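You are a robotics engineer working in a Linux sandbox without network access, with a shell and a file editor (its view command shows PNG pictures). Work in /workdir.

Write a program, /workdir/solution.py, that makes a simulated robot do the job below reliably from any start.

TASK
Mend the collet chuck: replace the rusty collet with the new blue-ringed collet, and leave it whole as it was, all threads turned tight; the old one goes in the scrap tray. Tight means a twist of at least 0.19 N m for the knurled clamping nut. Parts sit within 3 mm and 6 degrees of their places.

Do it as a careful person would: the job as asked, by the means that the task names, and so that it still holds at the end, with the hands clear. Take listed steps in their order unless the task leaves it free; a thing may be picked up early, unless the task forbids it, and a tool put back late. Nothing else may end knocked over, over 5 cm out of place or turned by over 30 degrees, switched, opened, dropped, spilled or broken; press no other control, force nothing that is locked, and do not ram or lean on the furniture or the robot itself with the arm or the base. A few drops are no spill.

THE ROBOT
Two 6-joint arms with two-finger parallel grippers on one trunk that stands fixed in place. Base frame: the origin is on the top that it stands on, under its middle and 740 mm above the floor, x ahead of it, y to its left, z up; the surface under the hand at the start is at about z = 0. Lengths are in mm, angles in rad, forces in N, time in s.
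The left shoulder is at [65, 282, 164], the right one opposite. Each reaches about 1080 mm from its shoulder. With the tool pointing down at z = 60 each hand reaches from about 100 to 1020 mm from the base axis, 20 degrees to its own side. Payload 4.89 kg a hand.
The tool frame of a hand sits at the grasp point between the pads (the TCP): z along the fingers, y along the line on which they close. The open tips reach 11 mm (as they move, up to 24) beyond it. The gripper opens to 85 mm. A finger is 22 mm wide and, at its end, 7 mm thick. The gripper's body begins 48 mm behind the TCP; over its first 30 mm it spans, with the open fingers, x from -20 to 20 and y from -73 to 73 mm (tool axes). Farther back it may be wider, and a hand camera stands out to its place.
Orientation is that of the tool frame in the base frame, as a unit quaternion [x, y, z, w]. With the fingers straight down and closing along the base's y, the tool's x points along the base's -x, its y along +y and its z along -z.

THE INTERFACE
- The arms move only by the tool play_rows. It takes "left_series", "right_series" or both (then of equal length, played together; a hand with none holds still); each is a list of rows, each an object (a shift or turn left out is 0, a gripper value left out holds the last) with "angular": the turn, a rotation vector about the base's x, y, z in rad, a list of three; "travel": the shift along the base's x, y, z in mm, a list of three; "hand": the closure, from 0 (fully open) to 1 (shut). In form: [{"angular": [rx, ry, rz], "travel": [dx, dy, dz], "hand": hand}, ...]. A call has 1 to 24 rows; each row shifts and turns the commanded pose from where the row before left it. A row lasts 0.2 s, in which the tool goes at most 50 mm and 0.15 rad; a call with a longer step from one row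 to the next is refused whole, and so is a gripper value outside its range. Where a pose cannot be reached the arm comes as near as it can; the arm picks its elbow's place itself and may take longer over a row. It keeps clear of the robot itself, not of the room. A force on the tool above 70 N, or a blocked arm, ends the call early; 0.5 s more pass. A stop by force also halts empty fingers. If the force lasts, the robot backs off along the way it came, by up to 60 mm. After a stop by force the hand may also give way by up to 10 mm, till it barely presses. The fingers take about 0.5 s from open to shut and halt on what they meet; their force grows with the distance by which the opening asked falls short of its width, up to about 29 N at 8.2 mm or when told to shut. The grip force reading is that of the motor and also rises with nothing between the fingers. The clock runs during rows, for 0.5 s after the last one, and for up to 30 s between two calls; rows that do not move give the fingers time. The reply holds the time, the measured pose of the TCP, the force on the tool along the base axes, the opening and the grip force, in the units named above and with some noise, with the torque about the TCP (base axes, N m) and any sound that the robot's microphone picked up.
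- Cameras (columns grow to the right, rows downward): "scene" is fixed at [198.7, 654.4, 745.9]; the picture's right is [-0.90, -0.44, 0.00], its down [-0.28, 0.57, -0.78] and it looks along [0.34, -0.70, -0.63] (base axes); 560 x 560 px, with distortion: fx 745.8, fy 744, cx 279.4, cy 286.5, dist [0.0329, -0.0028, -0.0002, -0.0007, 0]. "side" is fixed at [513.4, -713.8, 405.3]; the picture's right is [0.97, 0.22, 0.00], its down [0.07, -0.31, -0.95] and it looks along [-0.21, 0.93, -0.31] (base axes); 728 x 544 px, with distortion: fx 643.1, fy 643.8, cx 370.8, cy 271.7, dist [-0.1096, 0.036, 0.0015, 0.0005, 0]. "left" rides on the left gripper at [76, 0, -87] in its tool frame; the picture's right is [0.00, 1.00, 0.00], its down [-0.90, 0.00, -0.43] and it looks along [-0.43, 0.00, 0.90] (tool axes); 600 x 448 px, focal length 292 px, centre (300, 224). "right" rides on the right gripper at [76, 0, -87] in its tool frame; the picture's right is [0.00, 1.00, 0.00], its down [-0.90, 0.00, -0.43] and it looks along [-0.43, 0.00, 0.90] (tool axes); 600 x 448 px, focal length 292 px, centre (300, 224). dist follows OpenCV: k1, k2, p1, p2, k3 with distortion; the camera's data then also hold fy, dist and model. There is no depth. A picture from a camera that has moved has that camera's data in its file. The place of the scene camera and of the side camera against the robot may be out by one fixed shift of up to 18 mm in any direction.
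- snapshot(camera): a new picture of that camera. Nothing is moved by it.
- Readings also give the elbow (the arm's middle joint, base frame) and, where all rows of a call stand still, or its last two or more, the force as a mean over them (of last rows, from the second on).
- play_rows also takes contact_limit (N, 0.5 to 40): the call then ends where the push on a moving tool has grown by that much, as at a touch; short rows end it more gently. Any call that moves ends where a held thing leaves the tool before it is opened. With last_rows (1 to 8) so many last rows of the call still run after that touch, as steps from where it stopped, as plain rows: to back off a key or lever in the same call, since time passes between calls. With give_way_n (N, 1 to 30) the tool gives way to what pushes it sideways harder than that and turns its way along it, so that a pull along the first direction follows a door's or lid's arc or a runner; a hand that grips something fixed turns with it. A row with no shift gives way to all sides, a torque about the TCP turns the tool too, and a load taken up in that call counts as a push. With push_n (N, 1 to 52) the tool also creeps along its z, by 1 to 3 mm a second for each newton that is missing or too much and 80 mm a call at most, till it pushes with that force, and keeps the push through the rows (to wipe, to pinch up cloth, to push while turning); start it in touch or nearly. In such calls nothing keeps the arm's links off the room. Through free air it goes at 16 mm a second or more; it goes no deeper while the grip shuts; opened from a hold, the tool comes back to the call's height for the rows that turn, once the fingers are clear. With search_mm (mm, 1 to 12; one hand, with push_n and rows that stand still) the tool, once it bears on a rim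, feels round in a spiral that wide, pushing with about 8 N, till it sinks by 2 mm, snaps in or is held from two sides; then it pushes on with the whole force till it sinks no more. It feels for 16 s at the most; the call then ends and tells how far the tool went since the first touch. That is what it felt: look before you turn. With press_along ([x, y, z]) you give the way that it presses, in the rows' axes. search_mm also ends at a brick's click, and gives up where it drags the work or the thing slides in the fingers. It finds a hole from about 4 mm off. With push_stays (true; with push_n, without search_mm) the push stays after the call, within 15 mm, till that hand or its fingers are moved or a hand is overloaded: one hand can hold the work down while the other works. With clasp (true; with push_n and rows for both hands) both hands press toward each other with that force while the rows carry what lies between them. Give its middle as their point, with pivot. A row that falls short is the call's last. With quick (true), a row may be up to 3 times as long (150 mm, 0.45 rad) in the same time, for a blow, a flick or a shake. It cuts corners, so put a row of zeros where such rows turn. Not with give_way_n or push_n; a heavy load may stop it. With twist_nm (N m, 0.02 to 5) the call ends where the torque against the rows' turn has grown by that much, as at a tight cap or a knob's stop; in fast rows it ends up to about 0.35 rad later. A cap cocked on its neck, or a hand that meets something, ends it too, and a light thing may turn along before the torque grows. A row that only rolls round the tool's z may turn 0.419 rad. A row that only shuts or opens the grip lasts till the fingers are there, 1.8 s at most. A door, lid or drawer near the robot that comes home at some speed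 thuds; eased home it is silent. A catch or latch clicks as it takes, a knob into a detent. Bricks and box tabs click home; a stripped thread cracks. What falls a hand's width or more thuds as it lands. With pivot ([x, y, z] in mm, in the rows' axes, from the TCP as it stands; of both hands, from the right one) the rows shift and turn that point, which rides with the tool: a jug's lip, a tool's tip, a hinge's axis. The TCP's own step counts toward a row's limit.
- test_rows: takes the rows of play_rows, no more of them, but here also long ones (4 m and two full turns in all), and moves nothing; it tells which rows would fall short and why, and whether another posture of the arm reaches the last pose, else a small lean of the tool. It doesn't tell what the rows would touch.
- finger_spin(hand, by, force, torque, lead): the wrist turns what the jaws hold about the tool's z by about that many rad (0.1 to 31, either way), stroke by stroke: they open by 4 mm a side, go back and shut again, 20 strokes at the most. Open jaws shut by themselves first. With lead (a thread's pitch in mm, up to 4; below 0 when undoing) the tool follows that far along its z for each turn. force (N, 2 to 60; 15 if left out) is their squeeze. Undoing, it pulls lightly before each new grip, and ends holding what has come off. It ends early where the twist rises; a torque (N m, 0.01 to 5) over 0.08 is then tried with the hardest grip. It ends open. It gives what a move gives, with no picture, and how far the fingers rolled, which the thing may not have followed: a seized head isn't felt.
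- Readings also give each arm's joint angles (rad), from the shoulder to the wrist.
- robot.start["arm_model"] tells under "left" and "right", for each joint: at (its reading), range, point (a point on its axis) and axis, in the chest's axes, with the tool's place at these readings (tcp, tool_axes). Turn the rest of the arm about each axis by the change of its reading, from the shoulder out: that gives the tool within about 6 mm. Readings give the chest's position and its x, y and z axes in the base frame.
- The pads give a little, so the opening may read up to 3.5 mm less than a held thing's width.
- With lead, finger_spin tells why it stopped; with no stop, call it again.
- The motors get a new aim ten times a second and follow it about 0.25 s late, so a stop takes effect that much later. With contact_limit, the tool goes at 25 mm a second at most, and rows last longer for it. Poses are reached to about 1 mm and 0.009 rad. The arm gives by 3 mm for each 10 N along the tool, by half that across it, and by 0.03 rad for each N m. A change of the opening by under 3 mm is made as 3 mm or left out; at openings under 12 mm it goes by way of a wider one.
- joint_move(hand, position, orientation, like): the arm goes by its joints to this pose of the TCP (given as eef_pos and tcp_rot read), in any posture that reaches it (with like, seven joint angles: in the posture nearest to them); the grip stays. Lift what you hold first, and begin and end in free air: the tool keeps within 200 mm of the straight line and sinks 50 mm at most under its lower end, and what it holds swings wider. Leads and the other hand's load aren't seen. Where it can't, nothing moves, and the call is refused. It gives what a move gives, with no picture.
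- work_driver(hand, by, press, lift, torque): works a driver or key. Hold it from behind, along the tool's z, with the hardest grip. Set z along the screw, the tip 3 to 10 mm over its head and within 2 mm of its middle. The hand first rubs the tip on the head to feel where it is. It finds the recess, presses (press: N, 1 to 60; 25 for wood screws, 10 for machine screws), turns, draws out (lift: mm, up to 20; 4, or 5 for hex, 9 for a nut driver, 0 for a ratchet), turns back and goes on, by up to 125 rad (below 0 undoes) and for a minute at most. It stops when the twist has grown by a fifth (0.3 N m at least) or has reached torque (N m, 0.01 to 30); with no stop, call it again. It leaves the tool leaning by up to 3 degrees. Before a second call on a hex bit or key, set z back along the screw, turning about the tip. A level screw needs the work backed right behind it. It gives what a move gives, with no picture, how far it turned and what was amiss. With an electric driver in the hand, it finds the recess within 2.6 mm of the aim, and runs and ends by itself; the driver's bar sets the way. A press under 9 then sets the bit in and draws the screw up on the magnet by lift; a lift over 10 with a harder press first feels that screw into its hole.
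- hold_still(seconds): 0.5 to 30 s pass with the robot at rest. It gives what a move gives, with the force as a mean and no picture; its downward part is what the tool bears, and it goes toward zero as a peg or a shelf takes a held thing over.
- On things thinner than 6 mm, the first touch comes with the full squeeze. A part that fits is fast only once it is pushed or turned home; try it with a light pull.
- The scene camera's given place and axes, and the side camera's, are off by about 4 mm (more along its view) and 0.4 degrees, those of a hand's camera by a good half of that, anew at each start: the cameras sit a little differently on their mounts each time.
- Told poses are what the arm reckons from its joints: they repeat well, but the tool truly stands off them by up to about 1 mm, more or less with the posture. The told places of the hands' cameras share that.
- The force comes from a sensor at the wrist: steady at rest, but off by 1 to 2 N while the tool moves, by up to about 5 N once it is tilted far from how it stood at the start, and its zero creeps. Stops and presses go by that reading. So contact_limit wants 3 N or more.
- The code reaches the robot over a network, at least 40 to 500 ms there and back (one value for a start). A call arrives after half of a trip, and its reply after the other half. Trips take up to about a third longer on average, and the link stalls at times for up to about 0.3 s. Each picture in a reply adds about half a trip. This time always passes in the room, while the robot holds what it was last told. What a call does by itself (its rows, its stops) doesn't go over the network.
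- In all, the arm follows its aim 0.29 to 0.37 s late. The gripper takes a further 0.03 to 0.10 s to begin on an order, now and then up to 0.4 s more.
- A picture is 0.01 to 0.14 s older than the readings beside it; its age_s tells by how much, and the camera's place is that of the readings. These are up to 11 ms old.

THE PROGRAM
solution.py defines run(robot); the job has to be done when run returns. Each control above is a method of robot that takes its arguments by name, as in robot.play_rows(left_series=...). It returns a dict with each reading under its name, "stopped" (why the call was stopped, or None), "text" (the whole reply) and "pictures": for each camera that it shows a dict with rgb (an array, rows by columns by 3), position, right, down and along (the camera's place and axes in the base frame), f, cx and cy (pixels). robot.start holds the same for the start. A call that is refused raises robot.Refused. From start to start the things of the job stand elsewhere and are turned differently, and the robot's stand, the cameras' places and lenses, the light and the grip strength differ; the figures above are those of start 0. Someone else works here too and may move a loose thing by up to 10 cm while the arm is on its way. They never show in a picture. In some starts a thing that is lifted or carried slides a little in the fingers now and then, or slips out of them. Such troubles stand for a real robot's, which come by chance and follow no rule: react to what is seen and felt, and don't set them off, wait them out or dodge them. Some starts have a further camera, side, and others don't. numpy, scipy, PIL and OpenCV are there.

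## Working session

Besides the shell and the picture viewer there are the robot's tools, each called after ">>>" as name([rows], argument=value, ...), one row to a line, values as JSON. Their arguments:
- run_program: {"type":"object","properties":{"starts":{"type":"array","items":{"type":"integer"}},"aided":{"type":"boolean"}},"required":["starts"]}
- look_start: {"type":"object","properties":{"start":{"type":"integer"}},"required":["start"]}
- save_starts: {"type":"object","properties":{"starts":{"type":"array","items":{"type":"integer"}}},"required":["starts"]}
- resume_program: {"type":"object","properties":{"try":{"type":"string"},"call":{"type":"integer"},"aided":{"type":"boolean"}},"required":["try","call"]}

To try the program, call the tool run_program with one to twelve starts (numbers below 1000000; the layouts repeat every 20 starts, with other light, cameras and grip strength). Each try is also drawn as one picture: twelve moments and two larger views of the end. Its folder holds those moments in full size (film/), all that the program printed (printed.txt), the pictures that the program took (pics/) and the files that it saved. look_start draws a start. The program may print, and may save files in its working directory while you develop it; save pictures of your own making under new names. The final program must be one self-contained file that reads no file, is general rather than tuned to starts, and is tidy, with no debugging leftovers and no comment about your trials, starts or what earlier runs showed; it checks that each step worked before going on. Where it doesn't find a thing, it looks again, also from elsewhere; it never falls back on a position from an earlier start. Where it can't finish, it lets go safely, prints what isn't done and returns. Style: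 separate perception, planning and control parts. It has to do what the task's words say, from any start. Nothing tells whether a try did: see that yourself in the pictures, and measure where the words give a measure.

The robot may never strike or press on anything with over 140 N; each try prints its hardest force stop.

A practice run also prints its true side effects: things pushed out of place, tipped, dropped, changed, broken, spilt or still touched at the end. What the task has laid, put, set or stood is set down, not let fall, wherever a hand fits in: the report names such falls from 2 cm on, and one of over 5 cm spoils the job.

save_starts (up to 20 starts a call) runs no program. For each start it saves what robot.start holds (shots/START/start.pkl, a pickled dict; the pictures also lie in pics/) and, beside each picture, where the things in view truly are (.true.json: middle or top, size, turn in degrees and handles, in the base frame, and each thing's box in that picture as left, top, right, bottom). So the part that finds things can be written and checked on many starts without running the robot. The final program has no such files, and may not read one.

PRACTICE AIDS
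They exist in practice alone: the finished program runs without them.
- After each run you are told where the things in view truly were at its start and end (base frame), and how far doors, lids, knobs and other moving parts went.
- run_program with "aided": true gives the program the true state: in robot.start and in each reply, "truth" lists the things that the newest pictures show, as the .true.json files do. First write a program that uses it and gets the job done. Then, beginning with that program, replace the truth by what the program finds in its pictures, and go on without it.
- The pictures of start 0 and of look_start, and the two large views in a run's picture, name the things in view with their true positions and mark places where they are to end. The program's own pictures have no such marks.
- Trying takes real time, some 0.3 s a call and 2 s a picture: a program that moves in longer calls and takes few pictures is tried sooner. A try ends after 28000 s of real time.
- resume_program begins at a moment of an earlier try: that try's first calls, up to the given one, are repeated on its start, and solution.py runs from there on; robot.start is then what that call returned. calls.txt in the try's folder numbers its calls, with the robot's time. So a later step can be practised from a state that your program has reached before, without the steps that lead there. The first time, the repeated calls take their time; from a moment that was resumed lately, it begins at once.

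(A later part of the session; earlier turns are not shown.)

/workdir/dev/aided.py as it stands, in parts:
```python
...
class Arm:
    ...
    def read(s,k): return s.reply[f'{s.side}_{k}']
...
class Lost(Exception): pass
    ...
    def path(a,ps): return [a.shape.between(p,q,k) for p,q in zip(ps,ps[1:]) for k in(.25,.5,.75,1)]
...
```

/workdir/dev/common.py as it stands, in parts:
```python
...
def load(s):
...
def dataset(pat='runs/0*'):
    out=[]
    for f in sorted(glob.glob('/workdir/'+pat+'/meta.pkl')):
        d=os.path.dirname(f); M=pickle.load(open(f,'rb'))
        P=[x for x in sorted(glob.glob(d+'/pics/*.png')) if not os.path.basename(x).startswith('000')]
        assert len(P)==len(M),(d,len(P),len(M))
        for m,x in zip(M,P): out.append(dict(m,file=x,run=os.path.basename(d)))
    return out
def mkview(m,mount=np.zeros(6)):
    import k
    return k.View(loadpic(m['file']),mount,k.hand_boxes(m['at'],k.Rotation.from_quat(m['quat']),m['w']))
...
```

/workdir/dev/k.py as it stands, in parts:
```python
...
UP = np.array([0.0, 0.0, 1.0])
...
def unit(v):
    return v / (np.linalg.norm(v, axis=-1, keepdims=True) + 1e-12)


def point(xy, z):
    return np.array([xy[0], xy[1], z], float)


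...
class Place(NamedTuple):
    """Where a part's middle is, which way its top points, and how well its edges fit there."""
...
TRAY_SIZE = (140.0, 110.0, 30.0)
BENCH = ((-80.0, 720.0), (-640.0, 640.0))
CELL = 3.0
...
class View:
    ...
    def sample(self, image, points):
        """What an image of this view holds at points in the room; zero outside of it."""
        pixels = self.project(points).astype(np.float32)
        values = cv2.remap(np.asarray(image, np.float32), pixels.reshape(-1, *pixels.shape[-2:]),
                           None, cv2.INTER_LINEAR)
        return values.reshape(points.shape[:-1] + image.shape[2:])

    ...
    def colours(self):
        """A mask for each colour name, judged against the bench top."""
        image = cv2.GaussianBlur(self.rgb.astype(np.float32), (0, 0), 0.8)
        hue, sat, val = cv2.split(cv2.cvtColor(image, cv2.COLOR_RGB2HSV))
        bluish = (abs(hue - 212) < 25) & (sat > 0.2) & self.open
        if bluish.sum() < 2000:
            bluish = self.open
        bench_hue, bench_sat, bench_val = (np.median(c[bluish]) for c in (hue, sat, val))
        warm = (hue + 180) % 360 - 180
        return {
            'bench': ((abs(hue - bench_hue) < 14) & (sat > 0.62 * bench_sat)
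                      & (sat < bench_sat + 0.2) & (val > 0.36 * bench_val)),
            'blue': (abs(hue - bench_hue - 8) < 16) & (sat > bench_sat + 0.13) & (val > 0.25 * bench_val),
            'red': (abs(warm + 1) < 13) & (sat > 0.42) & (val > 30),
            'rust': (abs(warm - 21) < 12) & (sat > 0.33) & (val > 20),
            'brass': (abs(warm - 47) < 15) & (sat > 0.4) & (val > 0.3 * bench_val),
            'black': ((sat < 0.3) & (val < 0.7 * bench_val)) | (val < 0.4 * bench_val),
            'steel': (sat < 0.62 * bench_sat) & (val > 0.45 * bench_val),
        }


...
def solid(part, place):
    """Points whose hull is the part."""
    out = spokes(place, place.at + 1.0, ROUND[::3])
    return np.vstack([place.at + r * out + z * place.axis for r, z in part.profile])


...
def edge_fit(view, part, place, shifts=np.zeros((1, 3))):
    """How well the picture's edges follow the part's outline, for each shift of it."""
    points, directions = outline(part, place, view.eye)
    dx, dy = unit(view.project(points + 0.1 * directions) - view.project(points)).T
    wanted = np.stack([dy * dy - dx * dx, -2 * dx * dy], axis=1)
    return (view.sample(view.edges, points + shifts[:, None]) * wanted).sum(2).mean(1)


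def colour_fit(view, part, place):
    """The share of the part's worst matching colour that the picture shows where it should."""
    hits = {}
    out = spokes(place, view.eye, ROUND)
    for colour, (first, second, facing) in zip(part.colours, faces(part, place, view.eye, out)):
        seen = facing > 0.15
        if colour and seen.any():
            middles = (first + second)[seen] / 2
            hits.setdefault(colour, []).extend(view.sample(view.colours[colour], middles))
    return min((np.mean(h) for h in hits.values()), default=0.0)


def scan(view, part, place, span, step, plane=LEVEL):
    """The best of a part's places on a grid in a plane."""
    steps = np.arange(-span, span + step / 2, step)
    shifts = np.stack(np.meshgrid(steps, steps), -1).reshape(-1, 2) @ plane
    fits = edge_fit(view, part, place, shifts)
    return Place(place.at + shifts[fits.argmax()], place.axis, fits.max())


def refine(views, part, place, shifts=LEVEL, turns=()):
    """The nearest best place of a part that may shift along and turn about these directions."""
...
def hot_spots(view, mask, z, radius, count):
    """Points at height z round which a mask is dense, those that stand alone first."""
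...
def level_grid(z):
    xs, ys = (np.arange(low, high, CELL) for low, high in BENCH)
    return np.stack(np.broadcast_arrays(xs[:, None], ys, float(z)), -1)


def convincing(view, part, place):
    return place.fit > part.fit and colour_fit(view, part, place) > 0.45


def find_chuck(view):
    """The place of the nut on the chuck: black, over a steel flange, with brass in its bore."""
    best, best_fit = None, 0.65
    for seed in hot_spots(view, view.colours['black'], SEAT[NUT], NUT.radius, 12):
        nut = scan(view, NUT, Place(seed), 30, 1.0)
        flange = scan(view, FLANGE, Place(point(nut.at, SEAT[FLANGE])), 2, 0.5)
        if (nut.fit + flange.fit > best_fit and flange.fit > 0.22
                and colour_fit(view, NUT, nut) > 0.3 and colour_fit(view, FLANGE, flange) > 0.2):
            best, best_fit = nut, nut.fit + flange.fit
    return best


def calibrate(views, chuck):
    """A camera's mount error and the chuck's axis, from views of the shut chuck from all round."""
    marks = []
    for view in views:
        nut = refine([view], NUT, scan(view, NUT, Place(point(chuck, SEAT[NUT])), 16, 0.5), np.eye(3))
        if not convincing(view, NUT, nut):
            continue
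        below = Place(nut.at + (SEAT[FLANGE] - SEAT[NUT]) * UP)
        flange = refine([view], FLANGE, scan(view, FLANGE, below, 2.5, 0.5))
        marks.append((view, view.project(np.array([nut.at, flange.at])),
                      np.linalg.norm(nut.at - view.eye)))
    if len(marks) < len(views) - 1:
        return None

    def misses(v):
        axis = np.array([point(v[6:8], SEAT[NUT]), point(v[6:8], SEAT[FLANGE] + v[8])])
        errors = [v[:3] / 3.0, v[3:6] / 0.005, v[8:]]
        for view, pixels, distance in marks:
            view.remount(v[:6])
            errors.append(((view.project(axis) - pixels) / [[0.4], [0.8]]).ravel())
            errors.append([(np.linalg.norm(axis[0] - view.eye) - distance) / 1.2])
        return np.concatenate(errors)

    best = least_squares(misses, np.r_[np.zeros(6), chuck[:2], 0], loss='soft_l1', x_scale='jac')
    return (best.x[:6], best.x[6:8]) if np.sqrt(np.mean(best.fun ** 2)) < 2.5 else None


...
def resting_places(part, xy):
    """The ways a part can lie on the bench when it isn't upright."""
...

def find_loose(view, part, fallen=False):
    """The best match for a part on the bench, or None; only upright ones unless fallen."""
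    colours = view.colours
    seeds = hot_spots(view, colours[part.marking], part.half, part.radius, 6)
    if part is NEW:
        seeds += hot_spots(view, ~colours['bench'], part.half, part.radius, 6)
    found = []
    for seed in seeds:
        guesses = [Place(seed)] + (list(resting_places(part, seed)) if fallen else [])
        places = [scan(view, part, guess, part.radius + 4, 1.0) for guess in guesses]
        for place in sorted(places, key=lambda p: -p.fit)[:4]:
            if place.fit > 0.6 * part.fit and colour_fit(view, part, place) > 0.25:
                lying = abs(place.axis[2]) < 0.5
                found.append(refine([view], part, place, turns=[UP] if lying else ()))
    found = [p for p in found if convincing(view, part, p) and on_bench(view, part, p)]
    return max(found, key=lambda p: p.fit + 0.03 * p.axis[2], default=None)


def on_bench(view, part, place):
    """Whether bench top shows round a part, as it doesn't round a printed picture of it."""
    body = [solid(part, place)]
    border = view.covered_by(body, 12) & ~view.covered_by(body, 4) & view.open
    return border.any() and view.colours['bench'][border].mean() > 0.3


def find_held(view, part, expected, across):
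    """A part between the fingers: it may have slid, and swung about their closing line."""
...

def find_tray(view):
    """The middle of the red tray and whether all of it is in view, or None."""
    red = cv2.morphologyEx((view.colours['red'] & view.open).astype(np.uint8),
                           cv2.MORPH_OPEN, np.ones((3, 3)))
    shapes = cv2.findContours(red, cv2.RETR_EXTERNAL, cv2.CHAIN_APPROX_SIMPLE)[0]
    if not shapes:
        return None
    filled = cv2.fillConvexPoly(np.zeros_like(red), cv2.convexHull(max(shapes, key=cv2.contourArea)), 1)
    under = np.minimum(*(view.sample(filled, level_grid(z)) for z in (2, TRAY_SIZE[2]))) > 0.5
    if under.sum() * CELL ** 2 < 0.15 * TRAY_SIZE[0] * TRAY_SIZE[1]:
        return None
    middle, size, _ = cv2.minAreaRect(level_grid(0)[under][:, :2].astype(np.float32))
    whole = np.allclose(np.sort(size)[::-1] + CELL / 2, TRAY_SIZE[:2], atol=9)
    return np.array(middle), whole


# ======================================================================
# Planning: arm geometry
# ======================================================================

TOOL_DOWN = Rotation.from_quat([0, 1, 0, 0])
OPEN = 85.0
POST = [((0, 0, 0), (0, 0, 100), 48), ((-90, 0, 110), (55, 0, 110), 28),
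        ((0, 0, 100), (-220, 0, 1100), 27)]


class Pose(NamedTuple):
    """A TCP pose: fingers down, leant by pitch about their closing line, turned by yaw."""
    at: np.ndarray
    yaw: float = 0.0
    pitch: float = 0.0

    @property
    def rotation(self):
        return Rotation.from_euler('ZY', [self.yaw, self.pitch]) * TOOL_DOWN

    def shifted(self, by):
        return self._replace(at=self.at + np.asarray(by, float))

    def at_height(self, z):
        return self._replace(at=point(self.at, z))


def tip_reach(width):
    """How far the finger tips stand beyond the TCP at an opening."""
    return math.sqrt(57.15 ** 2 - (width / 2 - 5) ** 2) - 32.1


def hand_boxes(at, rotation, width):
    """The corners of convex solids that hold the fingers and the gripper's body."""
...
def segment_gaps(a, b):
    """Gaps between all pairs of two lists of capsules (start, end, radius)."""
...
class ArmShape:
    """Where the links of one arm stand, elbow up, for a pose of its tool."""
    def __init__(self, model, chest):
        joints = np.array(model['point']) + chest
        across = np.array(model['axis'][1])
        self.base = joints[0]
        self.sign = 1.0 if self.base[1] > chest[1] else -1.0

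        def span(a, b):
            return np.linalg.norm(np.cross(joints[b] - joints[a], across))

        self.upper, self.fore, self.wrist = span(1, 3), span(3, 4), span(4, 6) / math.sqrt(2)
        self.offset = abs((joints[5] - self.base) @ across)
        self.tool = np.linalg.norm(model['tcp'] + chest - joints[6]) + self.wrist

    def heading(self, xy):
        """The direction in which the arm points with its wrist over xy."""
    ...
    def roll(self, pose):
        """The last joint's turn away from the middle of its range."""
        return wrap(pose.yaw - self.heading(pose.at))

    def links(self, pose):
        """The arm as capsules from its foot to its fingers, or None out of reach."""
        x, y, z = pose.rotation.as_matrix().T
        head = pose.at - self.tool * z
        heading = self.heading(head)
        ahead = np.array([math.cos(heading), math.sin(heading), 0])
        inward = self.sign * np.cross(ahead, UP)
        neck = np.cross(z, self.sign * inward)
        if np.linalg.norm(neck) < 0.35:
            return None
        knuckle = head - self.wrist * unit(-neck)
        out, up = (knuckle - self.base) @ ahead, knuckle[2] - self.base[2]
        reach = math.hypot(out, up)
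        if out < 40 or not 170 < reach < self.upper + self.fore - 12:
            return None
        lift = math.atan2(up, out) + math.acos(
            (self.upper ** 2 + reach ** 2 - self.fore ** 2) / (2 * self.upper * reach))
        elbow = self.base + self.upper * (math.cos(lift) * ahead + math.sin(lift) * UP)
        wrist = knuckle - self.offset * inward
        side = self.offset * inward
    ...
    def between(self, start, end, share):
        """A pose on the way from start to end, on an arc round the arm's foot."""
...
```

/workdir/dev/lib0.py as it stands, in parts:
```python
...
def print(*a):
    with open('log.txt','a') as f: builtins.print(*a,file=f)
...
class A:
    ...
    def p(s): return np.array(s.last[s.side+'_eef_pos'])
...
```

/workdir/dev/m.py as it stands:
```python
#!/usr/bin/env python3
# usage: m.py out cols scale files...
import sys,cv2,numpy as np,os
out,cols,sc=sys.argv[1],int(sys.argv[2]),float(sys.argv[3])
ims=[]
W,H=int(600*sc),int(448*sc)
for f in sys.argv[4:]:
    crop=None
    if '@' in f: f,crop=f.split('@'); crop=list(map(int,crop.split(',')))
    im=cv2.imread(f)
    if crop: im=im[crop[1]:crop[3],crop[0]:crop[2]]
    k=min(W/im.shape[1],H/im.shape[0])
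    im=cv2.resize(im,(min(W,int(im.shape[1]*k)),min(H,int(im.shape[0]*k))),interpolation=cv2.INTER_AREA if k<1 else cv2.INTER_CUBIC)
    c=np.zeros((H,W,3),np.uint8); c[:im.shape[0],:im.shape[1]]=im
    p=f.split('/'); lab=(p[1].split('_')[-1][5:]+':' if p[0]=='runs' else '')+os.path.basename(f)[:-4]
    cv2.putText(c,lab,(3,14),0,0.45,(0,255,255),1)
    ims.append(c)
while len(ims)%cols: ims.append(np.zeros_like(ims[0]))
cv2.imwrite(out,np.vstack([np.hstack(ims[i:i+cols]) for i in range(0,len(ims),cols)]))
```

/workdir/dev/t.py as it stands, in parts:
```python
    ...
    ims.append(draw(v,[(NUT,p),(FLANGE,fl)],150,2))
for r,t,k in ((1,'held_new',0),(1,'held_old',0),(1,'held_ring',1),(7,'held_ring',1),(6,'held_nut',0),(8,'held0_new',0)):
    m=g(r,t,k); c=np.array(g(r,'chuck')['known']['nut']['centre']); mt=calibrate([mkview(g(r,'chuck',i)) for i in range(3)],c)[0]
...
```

View /workdir/dev/a.jpg

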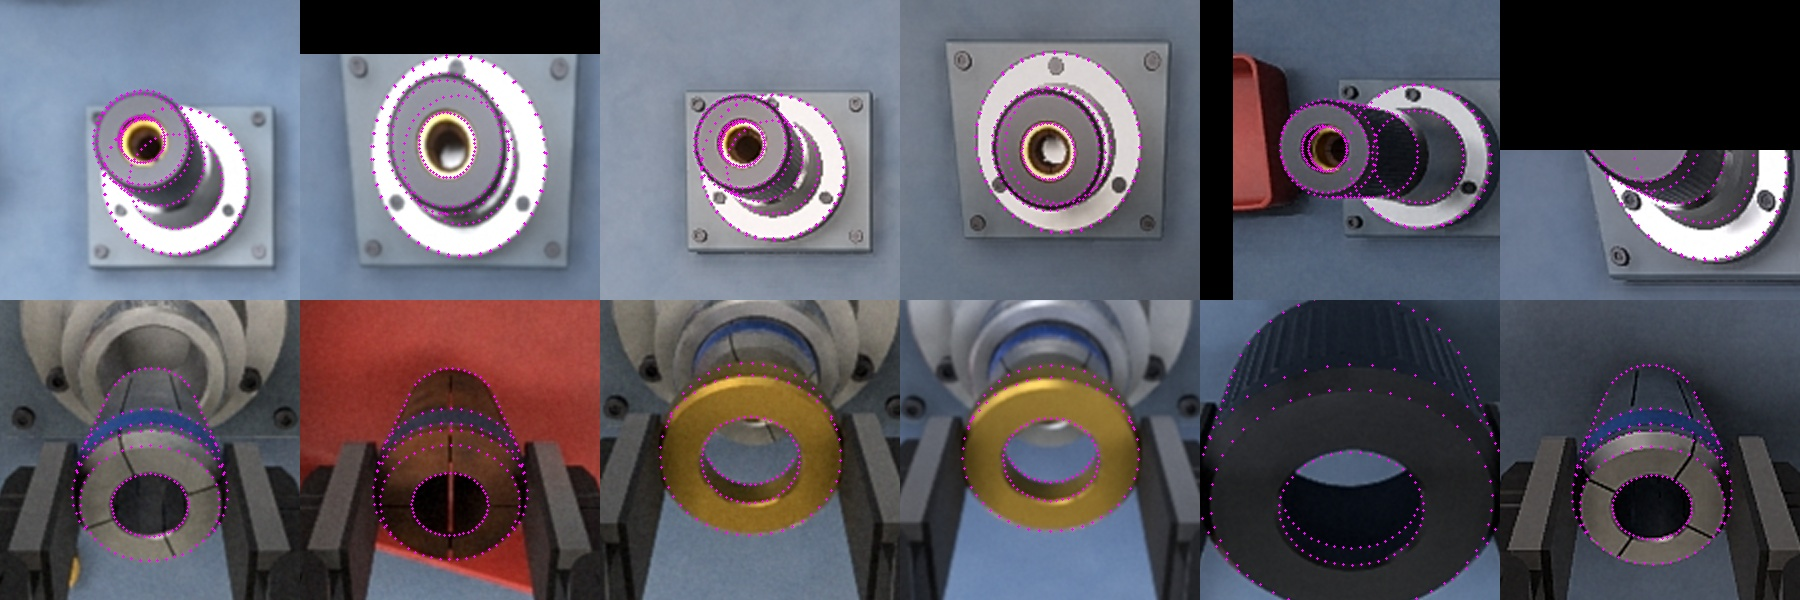

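```bash
cd /workdir; python3 - <<'E'
import sys,os; sys.path.insert(0,'dev')
from common import *
D=dataset()
def g(run,tag,k=0): return [m['file'][9:] for m in D if m['run'].endswith('start%d'%run) and m['tag']==tag][k]
os.system('python3 dev/m.py dev/a.jpg 3 0.8 '+g(8,'held_ring')+'@235,215,365,320 runs/005_start0/pics/065_right.png@270,250,336,298 '+g(3,'held_ring',1)+'@235,215,365,320')
E
```

```text
(no output)
```

View /workdir/dev/a.jpg

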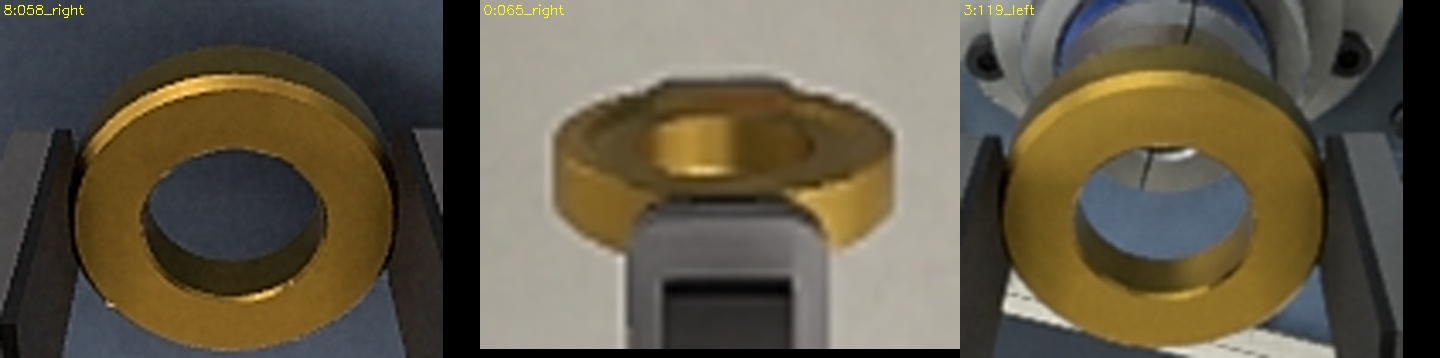

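```bash
cd /workdir; cat > dev/shape2.py <<'E'
import sys; sys.path.insert(0,'dev')
from common import *; from k import *; import k as K
K.convincing=lambda *a:True
D=[m for m in dataset() if 'start4' not in m['run']]
MT={}
for run in {m['run'] for m in D}:
    C=[m for m in D if m['run']==run and m['tag']=='chuck'][:3]
    MT[run,C[0]['side']]=calibrate([mkview(m) for m in C],np.array(C[0]['known']['nut']['centre']))[0]
R2=RING._replace(profile=((17,-4.7),(20.3,-4.7),(20.4,3.5),(19.2,4.7),(10.9,4.7)),colours=('brass',None,None,'brass'))
for part,key,fixed in((R2,'ring',[(4,1)]),(NUT,'nut',[(4,1)]),(NEW,'new',[(6,1),(3,0),(3,1)])):
    M=[m for m in D if m['tag'] in ('held_'+key,'held0_'+key,'over_'+key)+(('held_old',) if key=='new' else ()) and (m['run'],m['side']) in MT]; V=[mkview(m,MT[m['run'],m['side']]) for m in M]
    T=[np.array(m['known'][m['tag'].split('_')[1]]['centre']) for m in M]
    P=[refine([v],part,scan(v,part,Place(t),3,.25)) for v,t in zip(V,T)]
    sc=lambda q:np.mean([edge_fit(v,q,p) for v,p in zip(V,P)])
    for it in range(3):
        for i in range(1,len(part.profile)):
            for j in (0,1):
                if (i,j) in fixed: continue
                def var(d):
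                    a=np.array(part.profile,float); a[i,j]+=d; return part._replace(profile=tuple(map(tuple,a.round(2).tolist())))
                part=max((var(d) for d in(0,-.1,.1,-.25,.25)),key=sc)
        if part.lip: part=max((part._replace(lip=part.lip+d) for d in (0,-.25,.25,-.5,.5,-1,1)),key=sc)
        P=[refine([v],part,p) for v,p in zip(V,P)]
    print(part.profile,part.lip)
    E=np.array([np.r_[(p.at-t)@Rotation.from_quat(m['quat']).as_matrix(),np.degrees(p.tilt),100*(p.fit-q.fit)] for v,m,t,q in zip(V,M,T,P) if 'held' in m['tag'] for p in [find_held(v,part,Place(t+[0,0,2]),Rotation.from_quat(m['quat']).as_matrix()[:,1])]])
    np.set_printoptions(suppress=True,linewidth=200); print(E[:,2:].T.round(1))
E
python3 dev/shape2.py
```

```text
((17.0, -4.7), (19.7, -5.05), (20.5, 3.6), (19.2, 4.9), (10.9, 4.7)) 7.25
[[-0.3  0.3  0.6 -0.3  0.4  0.1 -0.9  0.6  0.6 -0.3  0.2  0.4 -0.4 -0.   0.7 -0.5  0.3  0.   0.3  0.7  0.1]
 [ 0.5  0.3  0.7  0.4  0.3  0.1  0.3  0.5  0.2  0.6  0.1  0.3  0.1  0.1  0.   0.7  0.4  0.3  0.2  0.   1.1]
 [ 1.1  0.4  0.7  0.2  0.2  0.1  0.9  0.6  0.8  0.8  0.5  0.4  0.7  0.   1.   1.2  0.1  0.1  0.5  1.9  1.7]]
((22.0, -19.0), (29.1, -17.45), (29.0, 16.5), (26.05, 19.6), (13.4, 19.0)) 4.25
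[[-0.2 -0.1  0.  -0.2  0.2  0.3  0.3 -0.4  0.3  0.4  0.1  0.3  0.  -0.2  0.2  0.3 -0.1  0.4 -0.  -0.5  0.7 -0.1  0.1  0.6]
 [ 0.4  0.1  0.8  0.3  0.3  0.3  0.7  0.4  0.1  0.1  0.4  0.3  0.1  0.4  0.3  0.7  0.3  0.2  0.9  0.5  0.2  0.4  0.3  0. ]
 [ 1.5  0.1  1.9  0.6  0.8  0.7  4.2  1.9  0.7  1.8  1.2  1.3  0.1  0.8  1.2  4.2  0.7  2.4  3.7  1.7  4.1  1.5  1.3  4.6]]
((8.0, -22.0), (12.15, -21.65), (16.6, 10.4), (16.5, 16.3), (16.5, 18.95), (14.5, 22.45), (7.9, 22.0)) 0.0
[[ 0.3  0.   0.9  0.9  0.9  1.  -0.1  0.7  0.   0.4  0.9  0.   0.4]
 [ 0.1  0.6  0.4  0.3  0.2  0.1  0.4  0.5  0.6  0.3  0.3  0.6  0.1]
 [ 0.2  0.7  0.8  1.7  1.4  1.7  0.2  1.3  0.5  0.3  1.2  0.8  0.3]]
```

```bash
cd /workdir; cat > src/parts.py <<'E'
# ======================================================================
# The parts
# ======================================================================

class Part(NamedTuple):
    """A turned part. Lengths are in mm, heights count from its middle."""
    name: str
    profile: tuple          # (radius, height) from the lower bore edge round the outside to the upper
    colours: tuple          # of the faces between those corners; None where it tells nothing
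    marking: str = ''       # the colour that it is known by
    fit: float = 0.0        # the least edge fit that counts as seeing it
    waist: float = 0.0      # the height at which it is gripped
    bite: float = 0.0       # how far the finger tips reach beyond the waist
    lip: float = 0.0        # the length of a bore that is short enough to see through

    @property
    def radius(self):
        return max(r for r, _ in self.profile)

    @property
    def half(self):
        return self.profile[-1][1]


class Place(NamedTuple):
    """Where a part's middle is, which way its top points, and how well its edges fit there."""
    at: np.ndarray
    axis: np.ndarray = UP
    fit: float = 0.0

    @property
    def tilt(self):
        return math.acos(np.clip(self.axis[2], -1, 1))


COLLET = ((8, -22), (12.3, -21.8), (16.5, 10), (16.5, 16.3), (16.5, 19), (14.5, 22.3), (7.9, 22))
NEW = Part('new collet', COLLET, ('steel', None, 'blue', None, None, 'steel'), 'blue',
           fit=0.36, waist=14.5, bite=4.0)
OLD = NEW._replace(name='rusty collet', colours=('rust', 'rust', None, None, 'rust', 'rust'),
                   marking='rust', fit=0.3)
RING = Part('thrust ring', ((17, -4.9), (19.8, -4.9), (20.5, 3.6), (19.2, 4.8), (10.9, 4.7)),
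            ('brass', None, None, 'brass'), 'brass', fit=0.4, bite=3.7, lip=7.3)
NUT = Part('nut', ((22, -19), (29, -17.5), (29, 16.4), (26, 19.4), (13.4, 19)),
           ('black',) * 4, 'black', fit=0.36, waist=3.0, bite=12.0, lip=4.3)
FLANGE = Part('flange', ((51.5, -1.5), (50.7, 0)), (None,))

SEAT = {FLANGE: 28.5, OLD: 69.0, NEW: 69.0, RING: 94.3, NUT: 85.0}   # middles in the whole chuck
CHUCK_STEPS = ((88, 18), (53, 36), (33, 105))                        # its bulk as (radius, height)
PITCH = 1.5                                                          # of the nut's thread
THREAD_TURNS = 4.0
TIGHT = 0.19                                                         # N m
TRAY_SIZE = (138.0, 108.0, 30.0)
BENCH = ((-80.0, 720.0), (-640.0, 640.0))                            # the x and y that are mapped
CELL = 3.0


E
python3 - <<'E'
s=open('src/see.py').read()
s=s.replace("""    return min((np.mean(h) for h in hits.values()), default=0.0)""","""    return min(np.mean(h) for h in hits.values()) if part.marking in hits else 0.0""")
s=s.replace("'steel': (sat < 0.62 * bench_sat) & (val > 0.45 * bench_val),","'steel': (sat < max(0.8 * bench_sat, 0.3)) & (val > 0.2 * bench_val),")
s=s.replace("(sat < 0.3) & (val < 0.7 * bench_val)","(sat < 0.3) & (val < 0.8 * bench_val)")
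open('src/see.py','w').write(s)

s=open('src/find.py').read()
a=s.index('def find_chuck'); b=s.index('def calibrate')
s=s[:a]+'''def find_chuck(view):
    """The place of the nut that stands over a round flange, or None."""
    found = []
    for mask in (view.colours['black'], view.colours['brass'], ~view.colours['bench']):
        for seed in hot_spots(view, mask, SEAT[NUT], NUT.radius, 5):
            nut = scan(view, NUT, Place(seed), 42, 1.2)
            flange = scan(view, FLANGE, Place(point(nut.at, SEAT[FLANGE])), 2, 0.5)
            if nut.fit > NUT.fit and flange.fit > 0.27:
                found.append(nut._replace(fit=nut.fit + flange.fit))
    return max(found, key=lambda p: p.fit, default=None)


'''+s[b:]
a=s.index('def find_loose'); b=s.index('def on_bench')
s=s[:a]+'''def shapes_like(view, part, fallen=False):
    """Places on the bench whose edges fit a part, whatever their colour; upright unless fallen."""
    seeds = hot_spots(view, view.colours[part.marking], part.half, part.radius, 5)
    seeds += hot_spots(view, ~view.colours['bench'], part.half, part.radius, 6)
    found = []
    for seed in seeds:
        guesses = [Place(seed)] + (list(resting_places(part, seed)) if fallen else [])
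        places = [scan(view, part, guess, part.radius + 4, 1.0) for guess in guesses]
        for place in sorted(places, key=lambda p: -p.fit)[:4]:
            if place.fit > 0.65 * part.fit:
                lying = abs(place.axis[2]) < 0.5
                found.append(refine([view], part, place, turns=[UP] if lying else ()))
    return [p for p in found if p.fit > part.fit and on_bench(view, part, p)]


def find_loose(view, part):
    """A part on the bench, standing or fallen over, or None."""
    best = None
    for fallen in (False, True):
        if best is None or best.fit < part.fit + 0.14:
            found = [p for p in shapes_like(view, part, fallen) if convincing(view, part, p)]
            best = max(found, key=lambda p: p.fit + 0.03 * p.axis[2], default=None)
    return best


'''+s[b:]
s=s[:s.index('def find_tray')]+'''def find_tray(view):
    """The middle of the red tray, with the share of it that is seen as its fit, or None."""
    red = cv2.morphologyEx((view.colours['red'] & view.open).astype(np.uint8),
                           cv2.MORPH_OPEN, np.ones((3, 3)))
    shapes = cv2.findContours(red, cv2.RETR_EXTERNAL, cv2.CHAIN_APPROX_SIMPLE)[0]
    if not shapes:
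        return None
    filled = cv2.fillConvexPoly(np.zeros_like(red), cv2.convexHull(max(shapes, key=cv2.contourArea)), 1)
    votes = np.where(filled, 1.0, -1.0) * view.open
    floor, rim = (view.sample(votes, level_grid(z)) for z in (2, TRAY_SIZE[2]))
    under = np.where(np.minimum(floor, rim) < 0, np.minimum(floor, rim), np.maximum(floor, rim))
    x, y = np.mgrid[-32:33, -32:33] * CELL
    found = []
    for turn in np.arange(0, math.pi, 0.07):
        inside = np.minimum(TRAY_SIZE[0] / 2 - abs(x * math.cos(turn) + y * math.sin(turn)),
                            TRAY_SIZE[1] / 2 - abs(y * math.cos(turn) - x * math.sin(turn)))
        shape = np.clip(inside / CELL + 0.5, 0, 1)
        fits = cv2.filter2D(under, -1, shape / shape.sum(), borderType=cv2.BORDER_CONSTANT)
        found.append(Place(level_grid(TRAY_FLOOR).reshape(-1, 3)[fits.argmax()], UP, fits.max()))
    best = max(found, key=lambda p: p.fit)
    return best if best.fit > 0.15 else None


def find_in_tray(view, part, tray):
    """A part that stands or lies in the tray, or None."""
    guesses = [Place(point(tray.at, part.half))] + list(resting_places(part, tray.at))
    for guess in guesses:
        place = refine([view], part, scan(view, part, guess._replace(at=guess.at + TRAY_FLOOR * UP), 48, 1.0))
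        if place.fit > part.fit + 0.05:
            return place
    return None


'''
open('src/find.py','w').write(s)
s=open('src/parts.py').read()
s=s.replace("BENCH = (","TRAY_FLOOR = 4.0\nBENCH = (")
open('src/parts.py','w').write(s)

s=open('src/kin.py').read()
s=s.replace("""        neck = np.cross(z, self.sign * inward)
        if np.linalg.norm(neck) < 0.35:
            return None
        knuckle = head - self.wrist * unit(-neck)
""","""        neck = np.cross(self.sign * inward, z)
        if np.linalg.norm(neck) < 0.35 or -x @ unit(neck) < math.cos(self.roll_limit):
            return None
        knuckle = head - self.wrist * unit(neck)
""").replace("""joints[6]) + self.wrist
""","""joints[6]) + self.wrist
        self.roll_limit = model['range'][6][1]
""")
s=s.replace('''    def shifted(self, by):
        return self._replace(at=self.at + np.asarray(by, float))
''','''    def backed(self, distance):
        return self._replace(at=self.at - self.rotation.apply([0, 0, distance]))
''')
s=s.rstrip('\n')+'''

    def sweep(self, start, end):
        """About how far the tool turns on that way."""
        return (abs(self.roll(end) - self.roll(start)) + abs(end.pitch - start.pitch)
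                + abs(self.heading(end.at) - self.heading(start.at)))

    def along(self, stops):
        """Poses all along the way through some stops."""
        poses = []
        for start, end in zip(stops, stops[1:]):
            count = math.ceil(max(np.linalg.norm(end.at - start.at) / 60, self.sweep(start, end) / 0.5))
            poses += [self.between(start, end, (i + 1) / count) for i in range(count)]
        return poses or list(stops)

    def parks(self):
        """Poses in which the arm can wait, high over its own side of the bench."""
        for angle, radius, z in itertools.product(np.arange(-0.6, 1.0, 0.25), (260, 340, 440),
                                                  (HIGH, HIGH + 150, HIGH + 300)):
            at = point(self.base[:2] + radius * np.array([math.cos(angle), self.sign * math.sin(angle)]), z)
            pose = Pose(at, self.heading(at))
            if self.sign * at[1] > 240 and self.room(pose) > 10 and all(
                    max(abs(a[1]), abs(b[1])) + r < 700 for a, b, r in self.links(pose)):
                yield pose


'''
s=s.replace("OPEN = 85.0\n","OPEN = 85.0\nCARRY = 168.0       # a TCP height at which a held part passes over the chuck\nHIGH = 340.0        # one at which the hand passes over all that stands on the bench\n")
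open('src/kin.py','w').write(s)
E
cat > src/plan.py <<'E'
# ======================================================================
# Planning: free room, grips and ways
# ======================================================================

class BenchMap:
    """What has been seen of the bench top, and where the things of the job are."""

    def __init__(self):
        self.grid = level_grid(0)
        self.free = np.zeros(self.grid.shape[:2], bool)
        self.chuck = None
        self.tray = None
        self.loose = {}

    def disc(self, xy, radius):
        return np.linalg.norm(self.grid[..., :2] - xy[:2], axis=-1) < radius

    def add(self, view):
        bare = cv2.medianBlur((view.colours['bench'] & view.open).astype(np.uint8), 5)
        self.free |= view.sample(bare, self.grid) > 0.5

    def heights(self, without=None):
        """A height for each cell. What is wide and not known is taken to rise away from the robot."""
        known = [(self.chuck, radius, height) for radius, height in CHUCK_STEPS]
        if self.tray is not None:
            known.append((self.tray.at, math.hypot(*TRAY_SIZE[:2]) / 2, TRAY_SIZE[2]))
        unknown = ~self.free
        for part, place in self.loose.items():
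            reach = part.radius + part.half * math.sin(place.tilt) / 2
            unknown &= ~self.disc(place.at, reach + 12)
            if part is not without:
                known.append((place.at, reach, 2 * place.at[2]))
        for at, radius, _ in known:
            unknown &= ~self.disc(at, radius)
        unknown = ndimage.binary_opening(unknown, iterations=2)
        wide = cv2.morphologyEx(unknown.astype(np.uint8), cv2.MORPH_OPEN, np.ones((41, 41)))
        rise = np.zeros(wide.shape)
        for row in range(1, len(rise)):
            rise[row] = (rise[row - 1] + 1.45 * CELL) * wide[row] * (self.grid[row, 0, 0] > self.chuck[0])
        heights = np.maximum(52.0 * unknown, np.minimum(rise, HIGH - 60))
        for at, radius, height in known:
            heights = np.maximum(heights, height * self.disc(at, radius))
        return heights

    def gap_finder(self, without=None):
        """A function that gives the level gap from points to whatever is as high as they are."""
        heights = self.heights(without)
        gaps = CELL * np.array([cv2.distanceTransform((heights <= z).astype(np.uint8), cv2.DIST_L2, 5)
                                - cv2.distanceTransform((heights > z).astype(np.uint8), cv2.DIST_L2, 5)
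                                for z in range(0, int(HIGH), 6)]).clip(-100, 100)

        def gap(points):
            cells = (points - self.grid[0, 0] - 3 * UP) / [CELL, CELL, 6] + [0.5, 0.5, 0]
            i, j, level = np.clip(cells, 0, np.array(gaps.shape)[[1, 2, 0]] - 1).astype(int).T
            return gaps[level, i, j]

        return gap


class Option(NamedTuple):
    """A pose for one of the hands, and what speaks against it, in mm of room."""
    side: str
    pose: Pose
    cost: float = 0.0


class Hold(NamedTuple):
    """A part in a hand: its middle and its axis in the tool's frame."""
    part: Part
    at: np.ndarray
    axis: np.ndarray

    @classmethod
    def of(cls, part, place, at, rotation):
        return cls(part, rotation.inv().apply(place.at - at), rotation.inv().apply(place.axis))

    def place(self, at, rotation):
        return Place(at + rotation.apply(self.at), rotation.apply(self.axis))

    @property
    def swing(self):
        """The pitch of the tool at which the part is upright."""
        return math.atan2(self.axis[0], -self.axis[2])

    def standing_on(self, foot, yaw):
        """The tool's pose that has the part over a point and touching it, as upright as can be."""
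        pose = Pose(np.zeros(3), yaw, float(np.clip(self.swing, -MAX_LEAN, MAX_LEAN)))
        place = self.place(pose.at, pose.rotation)
        return pose._replace(at=foot - point(place.at, solid(self.part, place)[:, 2].min()))


def gripping(part, place, yaw, pitch=0.0):
    """The pose that has a part's waist between the pads, with the tips clear of the bench."""
    pose = Pose(place.at + part.waist * place.axis, yaw, pitch)
    askew = -pose.rotation.apply(UP) @ place.axis < 0.9
    reach = tip_reach(2 * part.radius)
    pose = pose.backed(reach - (max(part.bite, 8.0) if askew else part.bite))
    return pose.at_height(max(pose.at[2], reach * math.cos(pitch) + 11 * abs(math.sin(pitch)) + 0.8))


def grip_turns(part, place):
    """The (yaw, pitch, cost) of the grips from which a part can be stood upright."""
    if place.tilt < 0.15:
        leans = (0.0,) if part is RING else (0.0, -0.3, 0.3)
        return [(yaw, pitch, 40 * abs(pitch)) for yaw in YAWS for pitch in leans]
    if place.tilt > math.pi - 0.15:
        return [(yaw, sign * (MAX_LEAN - 0.05), 0.0) for yaw in YAWS for sign in (-1, 1)]
    heading = math.atan2(place.axis[1], place.axis[0])
    lean = min(place.tilt, MAX_LEAN - 0.05)
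    return [(heading, lean, 0.0), (heading + math.pi, -lean, 0.0)]


def hand_points(pose, width):
    """Points on the outside of the fingers, the gripper and the housings beside it."""
    housings = itertools.product((-78, 0, 96), (-20, 20), (-72, -105))
    return np.vstack(hand_boxes(pose.at, pose.rotation, width)
                     + [pose.at + pose.rotation.apply(list(housings))])


class Planner:
    """Picks hands, poses and ways that keep clear of the things on the bench and of the robot."""

    def __init__(self, shapes, bench):
        self.shapes, self.bench = shapes, bench
        self.parks = {side: list(shape.parks()) for side, shape in shapes.items()}
        self.parked = {side: [link for pose in poses for link in shapes[side].links(pose)]
                       for side, poses in self.parks.items()}
        self.failures = []

    def room_by_park(self, side, poses):
        """For each park of the other arm, the least gap that it leaves to these poses."""
        count = len(self.parks[OTHER[side]])
        gaps = [segment_gaps(links, self.parked[OTHER[side]]).min(0).reshape(count, -1).min(1)
                for links in map(self.shapes[side].links, poses) if links]
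        return np.min(gaps + [np.full(count, 1000.0)], axis=0)

    def route(self, start, end):
        """Stops from start to end: up, across no farther out than the chuck, and down."""
        if np.linalg.norm((end.at - start.at)[:2]) < 25 and (
                start.rotation.inv() * end.rotation).magnitude() < 0.25:
            return [end]
        z = max(CARRY, min(start.at[2], end.at[2]))
        if end.at[2] >= HIGH:
            z = max(z, HIGH)
        stops = [start.at_height(max(z, start.at[2])), end.at_height(max(z, end.at[2]))]
        if start.at[2] > HIGH - 10:
            stops[1] = end.at_height(max(HIGH, end.at[2]))
        elif z < HIGH and abs(end.at[1] - start.at[1]) > 100:
            lane = self.bench.chuck[0] + 50
            stops[1:1] = [stop._replace(at=np.array([lane, *stop.at[1:]]))
                          for stop in stops if stop.at[0] > lane + 60]
        return stops + [end]

    def best(self, options, width, without=None):
        """The option with the most room for its cost; those that failed before come last."""
        gap = self.bench.gap_finder(without)
        rated = []
        for side, pose, cost in options:
            shape = self.shapes[side]
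            cost += 30 * max(0.0, abs(shape.roll(pose)) - 2.4) + 14 * sum(
                side == old.side and np.linalg.norm(pose.at - old.pose.at) < 30
                and (pose.rotation.inv() * old.pose.rotation).magnitude() < 0.6 for old in self.failures)
            room = min(AMPLE, gap(hand_points(pose, width)).min() + 8, shape.room(pose),
                       shape.room(pose.at_height(max(CARRY, pose.at[2]))))
            rated.append((room - cost, Option(side, pose, cost)))
        best_score, best = -200.0, None
        for score, option in sorted(rated, key=lambda r: -r[0]):
            if score <= best_score:
                break
            over_chuck = Pose(point(self.bench.chuck, CARRY), option.pose.yaw)
            way = [option.pose, option.pose.at_height(CARRY), over_chuck]
            score = min(score, self.room_by_park(option.side, way).max() - option.cost)
            if score > best_score:
                best_score, best = score, option
        return best

    def free_spots(self, side, without, count=4):
        """Bare spots near the chuck that a hand reaches well, the best first."""
        spots = self.bench.grid[::6, ::6].reshape(-1, 3)
        offsets = spots[:, :2] - self.bench.chuck
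        scores = (np.minimum(self.bench.gap_finder(without)(spots), 80)
                  - 0.08 * np.linalg.norm(offsets, axis=1) - 0.1 * np.maximum(offsets[:, 0] - 40, 0))
        shape, found = self.shapes[side], []
        for spot in spots[np.argsort(-scores)[:500]]:
            pose = Pose(point(spot, 30), shape.heading(spot))
            if (spot[0] > 90 and all(np.linalg.norm(spot - other) > 45 for other in found)
                    and min(shape.room(pose), self.room_by_park(side, [pose]).max() - 20) > AMPLE):
                found.append(spot)
                if len(found) == count:
                    break
        return found

    def way_to_park(self, side, own, poses, other):
        """Stops that take the other arm clear of poses that this one is to take; none if it is."""
        shape, other_shape = self.shapes[side], self.shapes[OTHER[side]]
        standing, waiting = shape.links(own) or [], other_shape.links(other)
        now = min((segment_gaps(links, waiting).min() for links in map(shape.links, poses)
                   if links and waiting), default=-1000.0)
        if now > AMPLE:
            return []
        parks = self.parks[OTHER[side]]
        gaps = self.room_by_park(side, poses)
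        scores = np.minimum(gaps, 90) - [0.01 * np.linalg.norm(park.at - other.at) for park in parks]
        for index in np.argsort(-scores):
            stops = [other.at_height(max(HIGH, other.at[2])), parks[index]]
            if gaps[index] > now + 5 and all(other_shape.room(pose, standing) > 0
                                             for pose in other_shape.along([other] + stops)):
                return stops
        return []


E
sed -i "s/^OPEN = 85.0/OTHER = {'left': 'right', 'right': 'left'}\nYAWS = ROUND[::3]\nMAX_LEAN = 0.82\nAMPLE = 25.0        # more room than this is no better\nOPEN = 85.0/" src/kin.py
cat src/{head,parts,see,find,kin,plan}.py > dev/k.py; cat > dev/t.py <<'E'
import sys,time; sys.path.insert(0,'dev')
from common import *; from k import *
D=dataset(); d,T=load(0)
S={s:ArmShape(d['arm_model'][s],np.array(d['chest position'])) for s in('left','right')}
ims=[]
for run in sorted({m['run'] for m in D}):
    M=[m for m in D if m['run']==run]; K={}
    for m in M[::-1]: K.update(m['known'])
    B=BenchMap(); V=[mkview(m) for m in M[:7]]
    for v in V: B.add(v)
    B.chuck=np.array(K['nut']['centre'][:2]); tr=[find_tray(v) for v in V]; B.tray=max(filter(None,tr),key=lambda p:p.fit); B.loose[NEW]=pl=Place(np.array(K['new']['centre']))
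    t0=time.time(); P=Planner(S,B)
    o=P.best([Option(s,gripping(NEW,pl,y,p),c+abs(S[s].roll(gripping(NEW,pl,y,p)))) for s in S for y,p,c in grip_turns(NEW,pl)],60,NEW)
    way=[o.pose,o.pose.at_height(CARRY),Pose(point(B.chuck,CARRY),o.pose.yaw)]; g=P.room_by_park(o.side,way)
    sp=P.free_spots('left',None)
    print(run,o.side,o.pose.at.round(),round(o.pose.yaw,1),o.pose.pitch,'room',round(S[o.side].room(o.pose)),round(g.max()),P.parks[OTHER[o.side]][g.argmax()].at.round(),round(B.gap_finder(NEW)(hand_points(o.pose,60)).min()),'t',round(time.time()-t0,1),'tray',' '.join('%.0f/%.1f'%(np.linalg.norm(t.at[:2]-K['tray']['centre'][:2]),t.fit) for t in tr if t),'C',' '.join('%.0f'%np.linalg.norm(c.at[:2]-B.chuck) if c else '-' for c in map(find_chuck,V[:4])))
    im=cv2.applyColorMap(np.clip(np.sqrt(B.heights())*15,0,255).astype(np.uint8),cv2.COLORMAP_VIRIDIS)
    for q in sp: cv2.circle(im,(int((q[1]+640)/3),int((q[0]+80)/3)),4,(0,0,255),-1)
    ims.append(im)
cv2.imwrite('dev/a.jpg',np.vstack([np.hstack(ims[:4]),np.hstack(ims[4:8])]))
E
python3 dev/t.py
```

```text
008_start1 left [136. 147.  56.] 5.5 0.0 room 59 278 [ 331. -626.  640.] 72 t 0.6 tray 3/0.8 1/1.0 2/0.8 1/1.0 11/0.6 16/0.3 C 3 1 3 1
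008_start4 right [ 98. 229.  55.] 1.6 -0.3 room 30 34 [331. 626. 640.] 40 t 0.6 tray 9/0.9 6/1.0 8/0.8 2/0.9 23/0.4 10/0.6 C 3 9 1 8
008_start6 right [ 344. -167.   56.] 0.4 0.0 room 131 307 [331. 626. 640.] 51 t 0.6 tray 7/0.9 7/0.9 11/0.4 1/0.3 C 7 3 7 3
011_start10 right [192. 351.  55.] 2.4 -0.3 room 51 25 [275. 273. 640.] 27 t 0.6 tray 10/0.8 2/1.0 8/0.9 3/1.0 21/0.3 C 4 2 2 2
011_start13 left [140.  24.  55.] 3.9 -0.3 room 29 227 [ 331. -626.  640.] 24 t 0.6 tray 13/0.3 2/1.0 7/0.8 4/0.9 19/0.4 C 4 3 3 3
011_start16 left [238.  90.  56.] 5.5 0.0 room 104 179 [ 275. -273.  640.] 39 t 0.5 tray 4/0.4 11/0.4 6/0.9 6/0.7 10/0.6 C 3 1 4 2
011_start2 right [167.  64.  56.] 1.2 0.0 room 38 137 [331. 626. 640.] 61 t 0.5 tray 7/0.9 2/1.0 7/0.9 2/1.0 12/0.7 10/0.9 7/0.6 C 2 2 2 2
011_start3 left [264. 285.  56.] 0.0 0.0 room 33 286 [ 275. -273.  640.] 33 t 0.6 tray 8/0.9 5/1.0 8/0.9 2/1.0 5/0.9 13/0.7 C 4 3 3 3
011_start5 right [299. 114.  56.] 0.8 0.0 room 136 154 [275. 273. 640.] 28 t 0.5 tray 9/0.8 2/0.8 10/0.7 7/0.5 C 6 3 - -
011_start7 right [402.  97.  56.] 0.8 0.0 room 135 218 [304. 331. 640.] 48 t 0.5 tray 8/0.4 2/1.0 12/0.7 1/0.9 13/0.4 10/0.8 C 2 4 3 3
011_start8 right [209. 154.  56.] 1.2 0.0 room 102 60 [275. 273. 640.] 60 t 0.5 tray 15/0.3 4/1.0 5/0.5 4/1.0 10/0.3 6/0.9 C 4 2 3 3
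```

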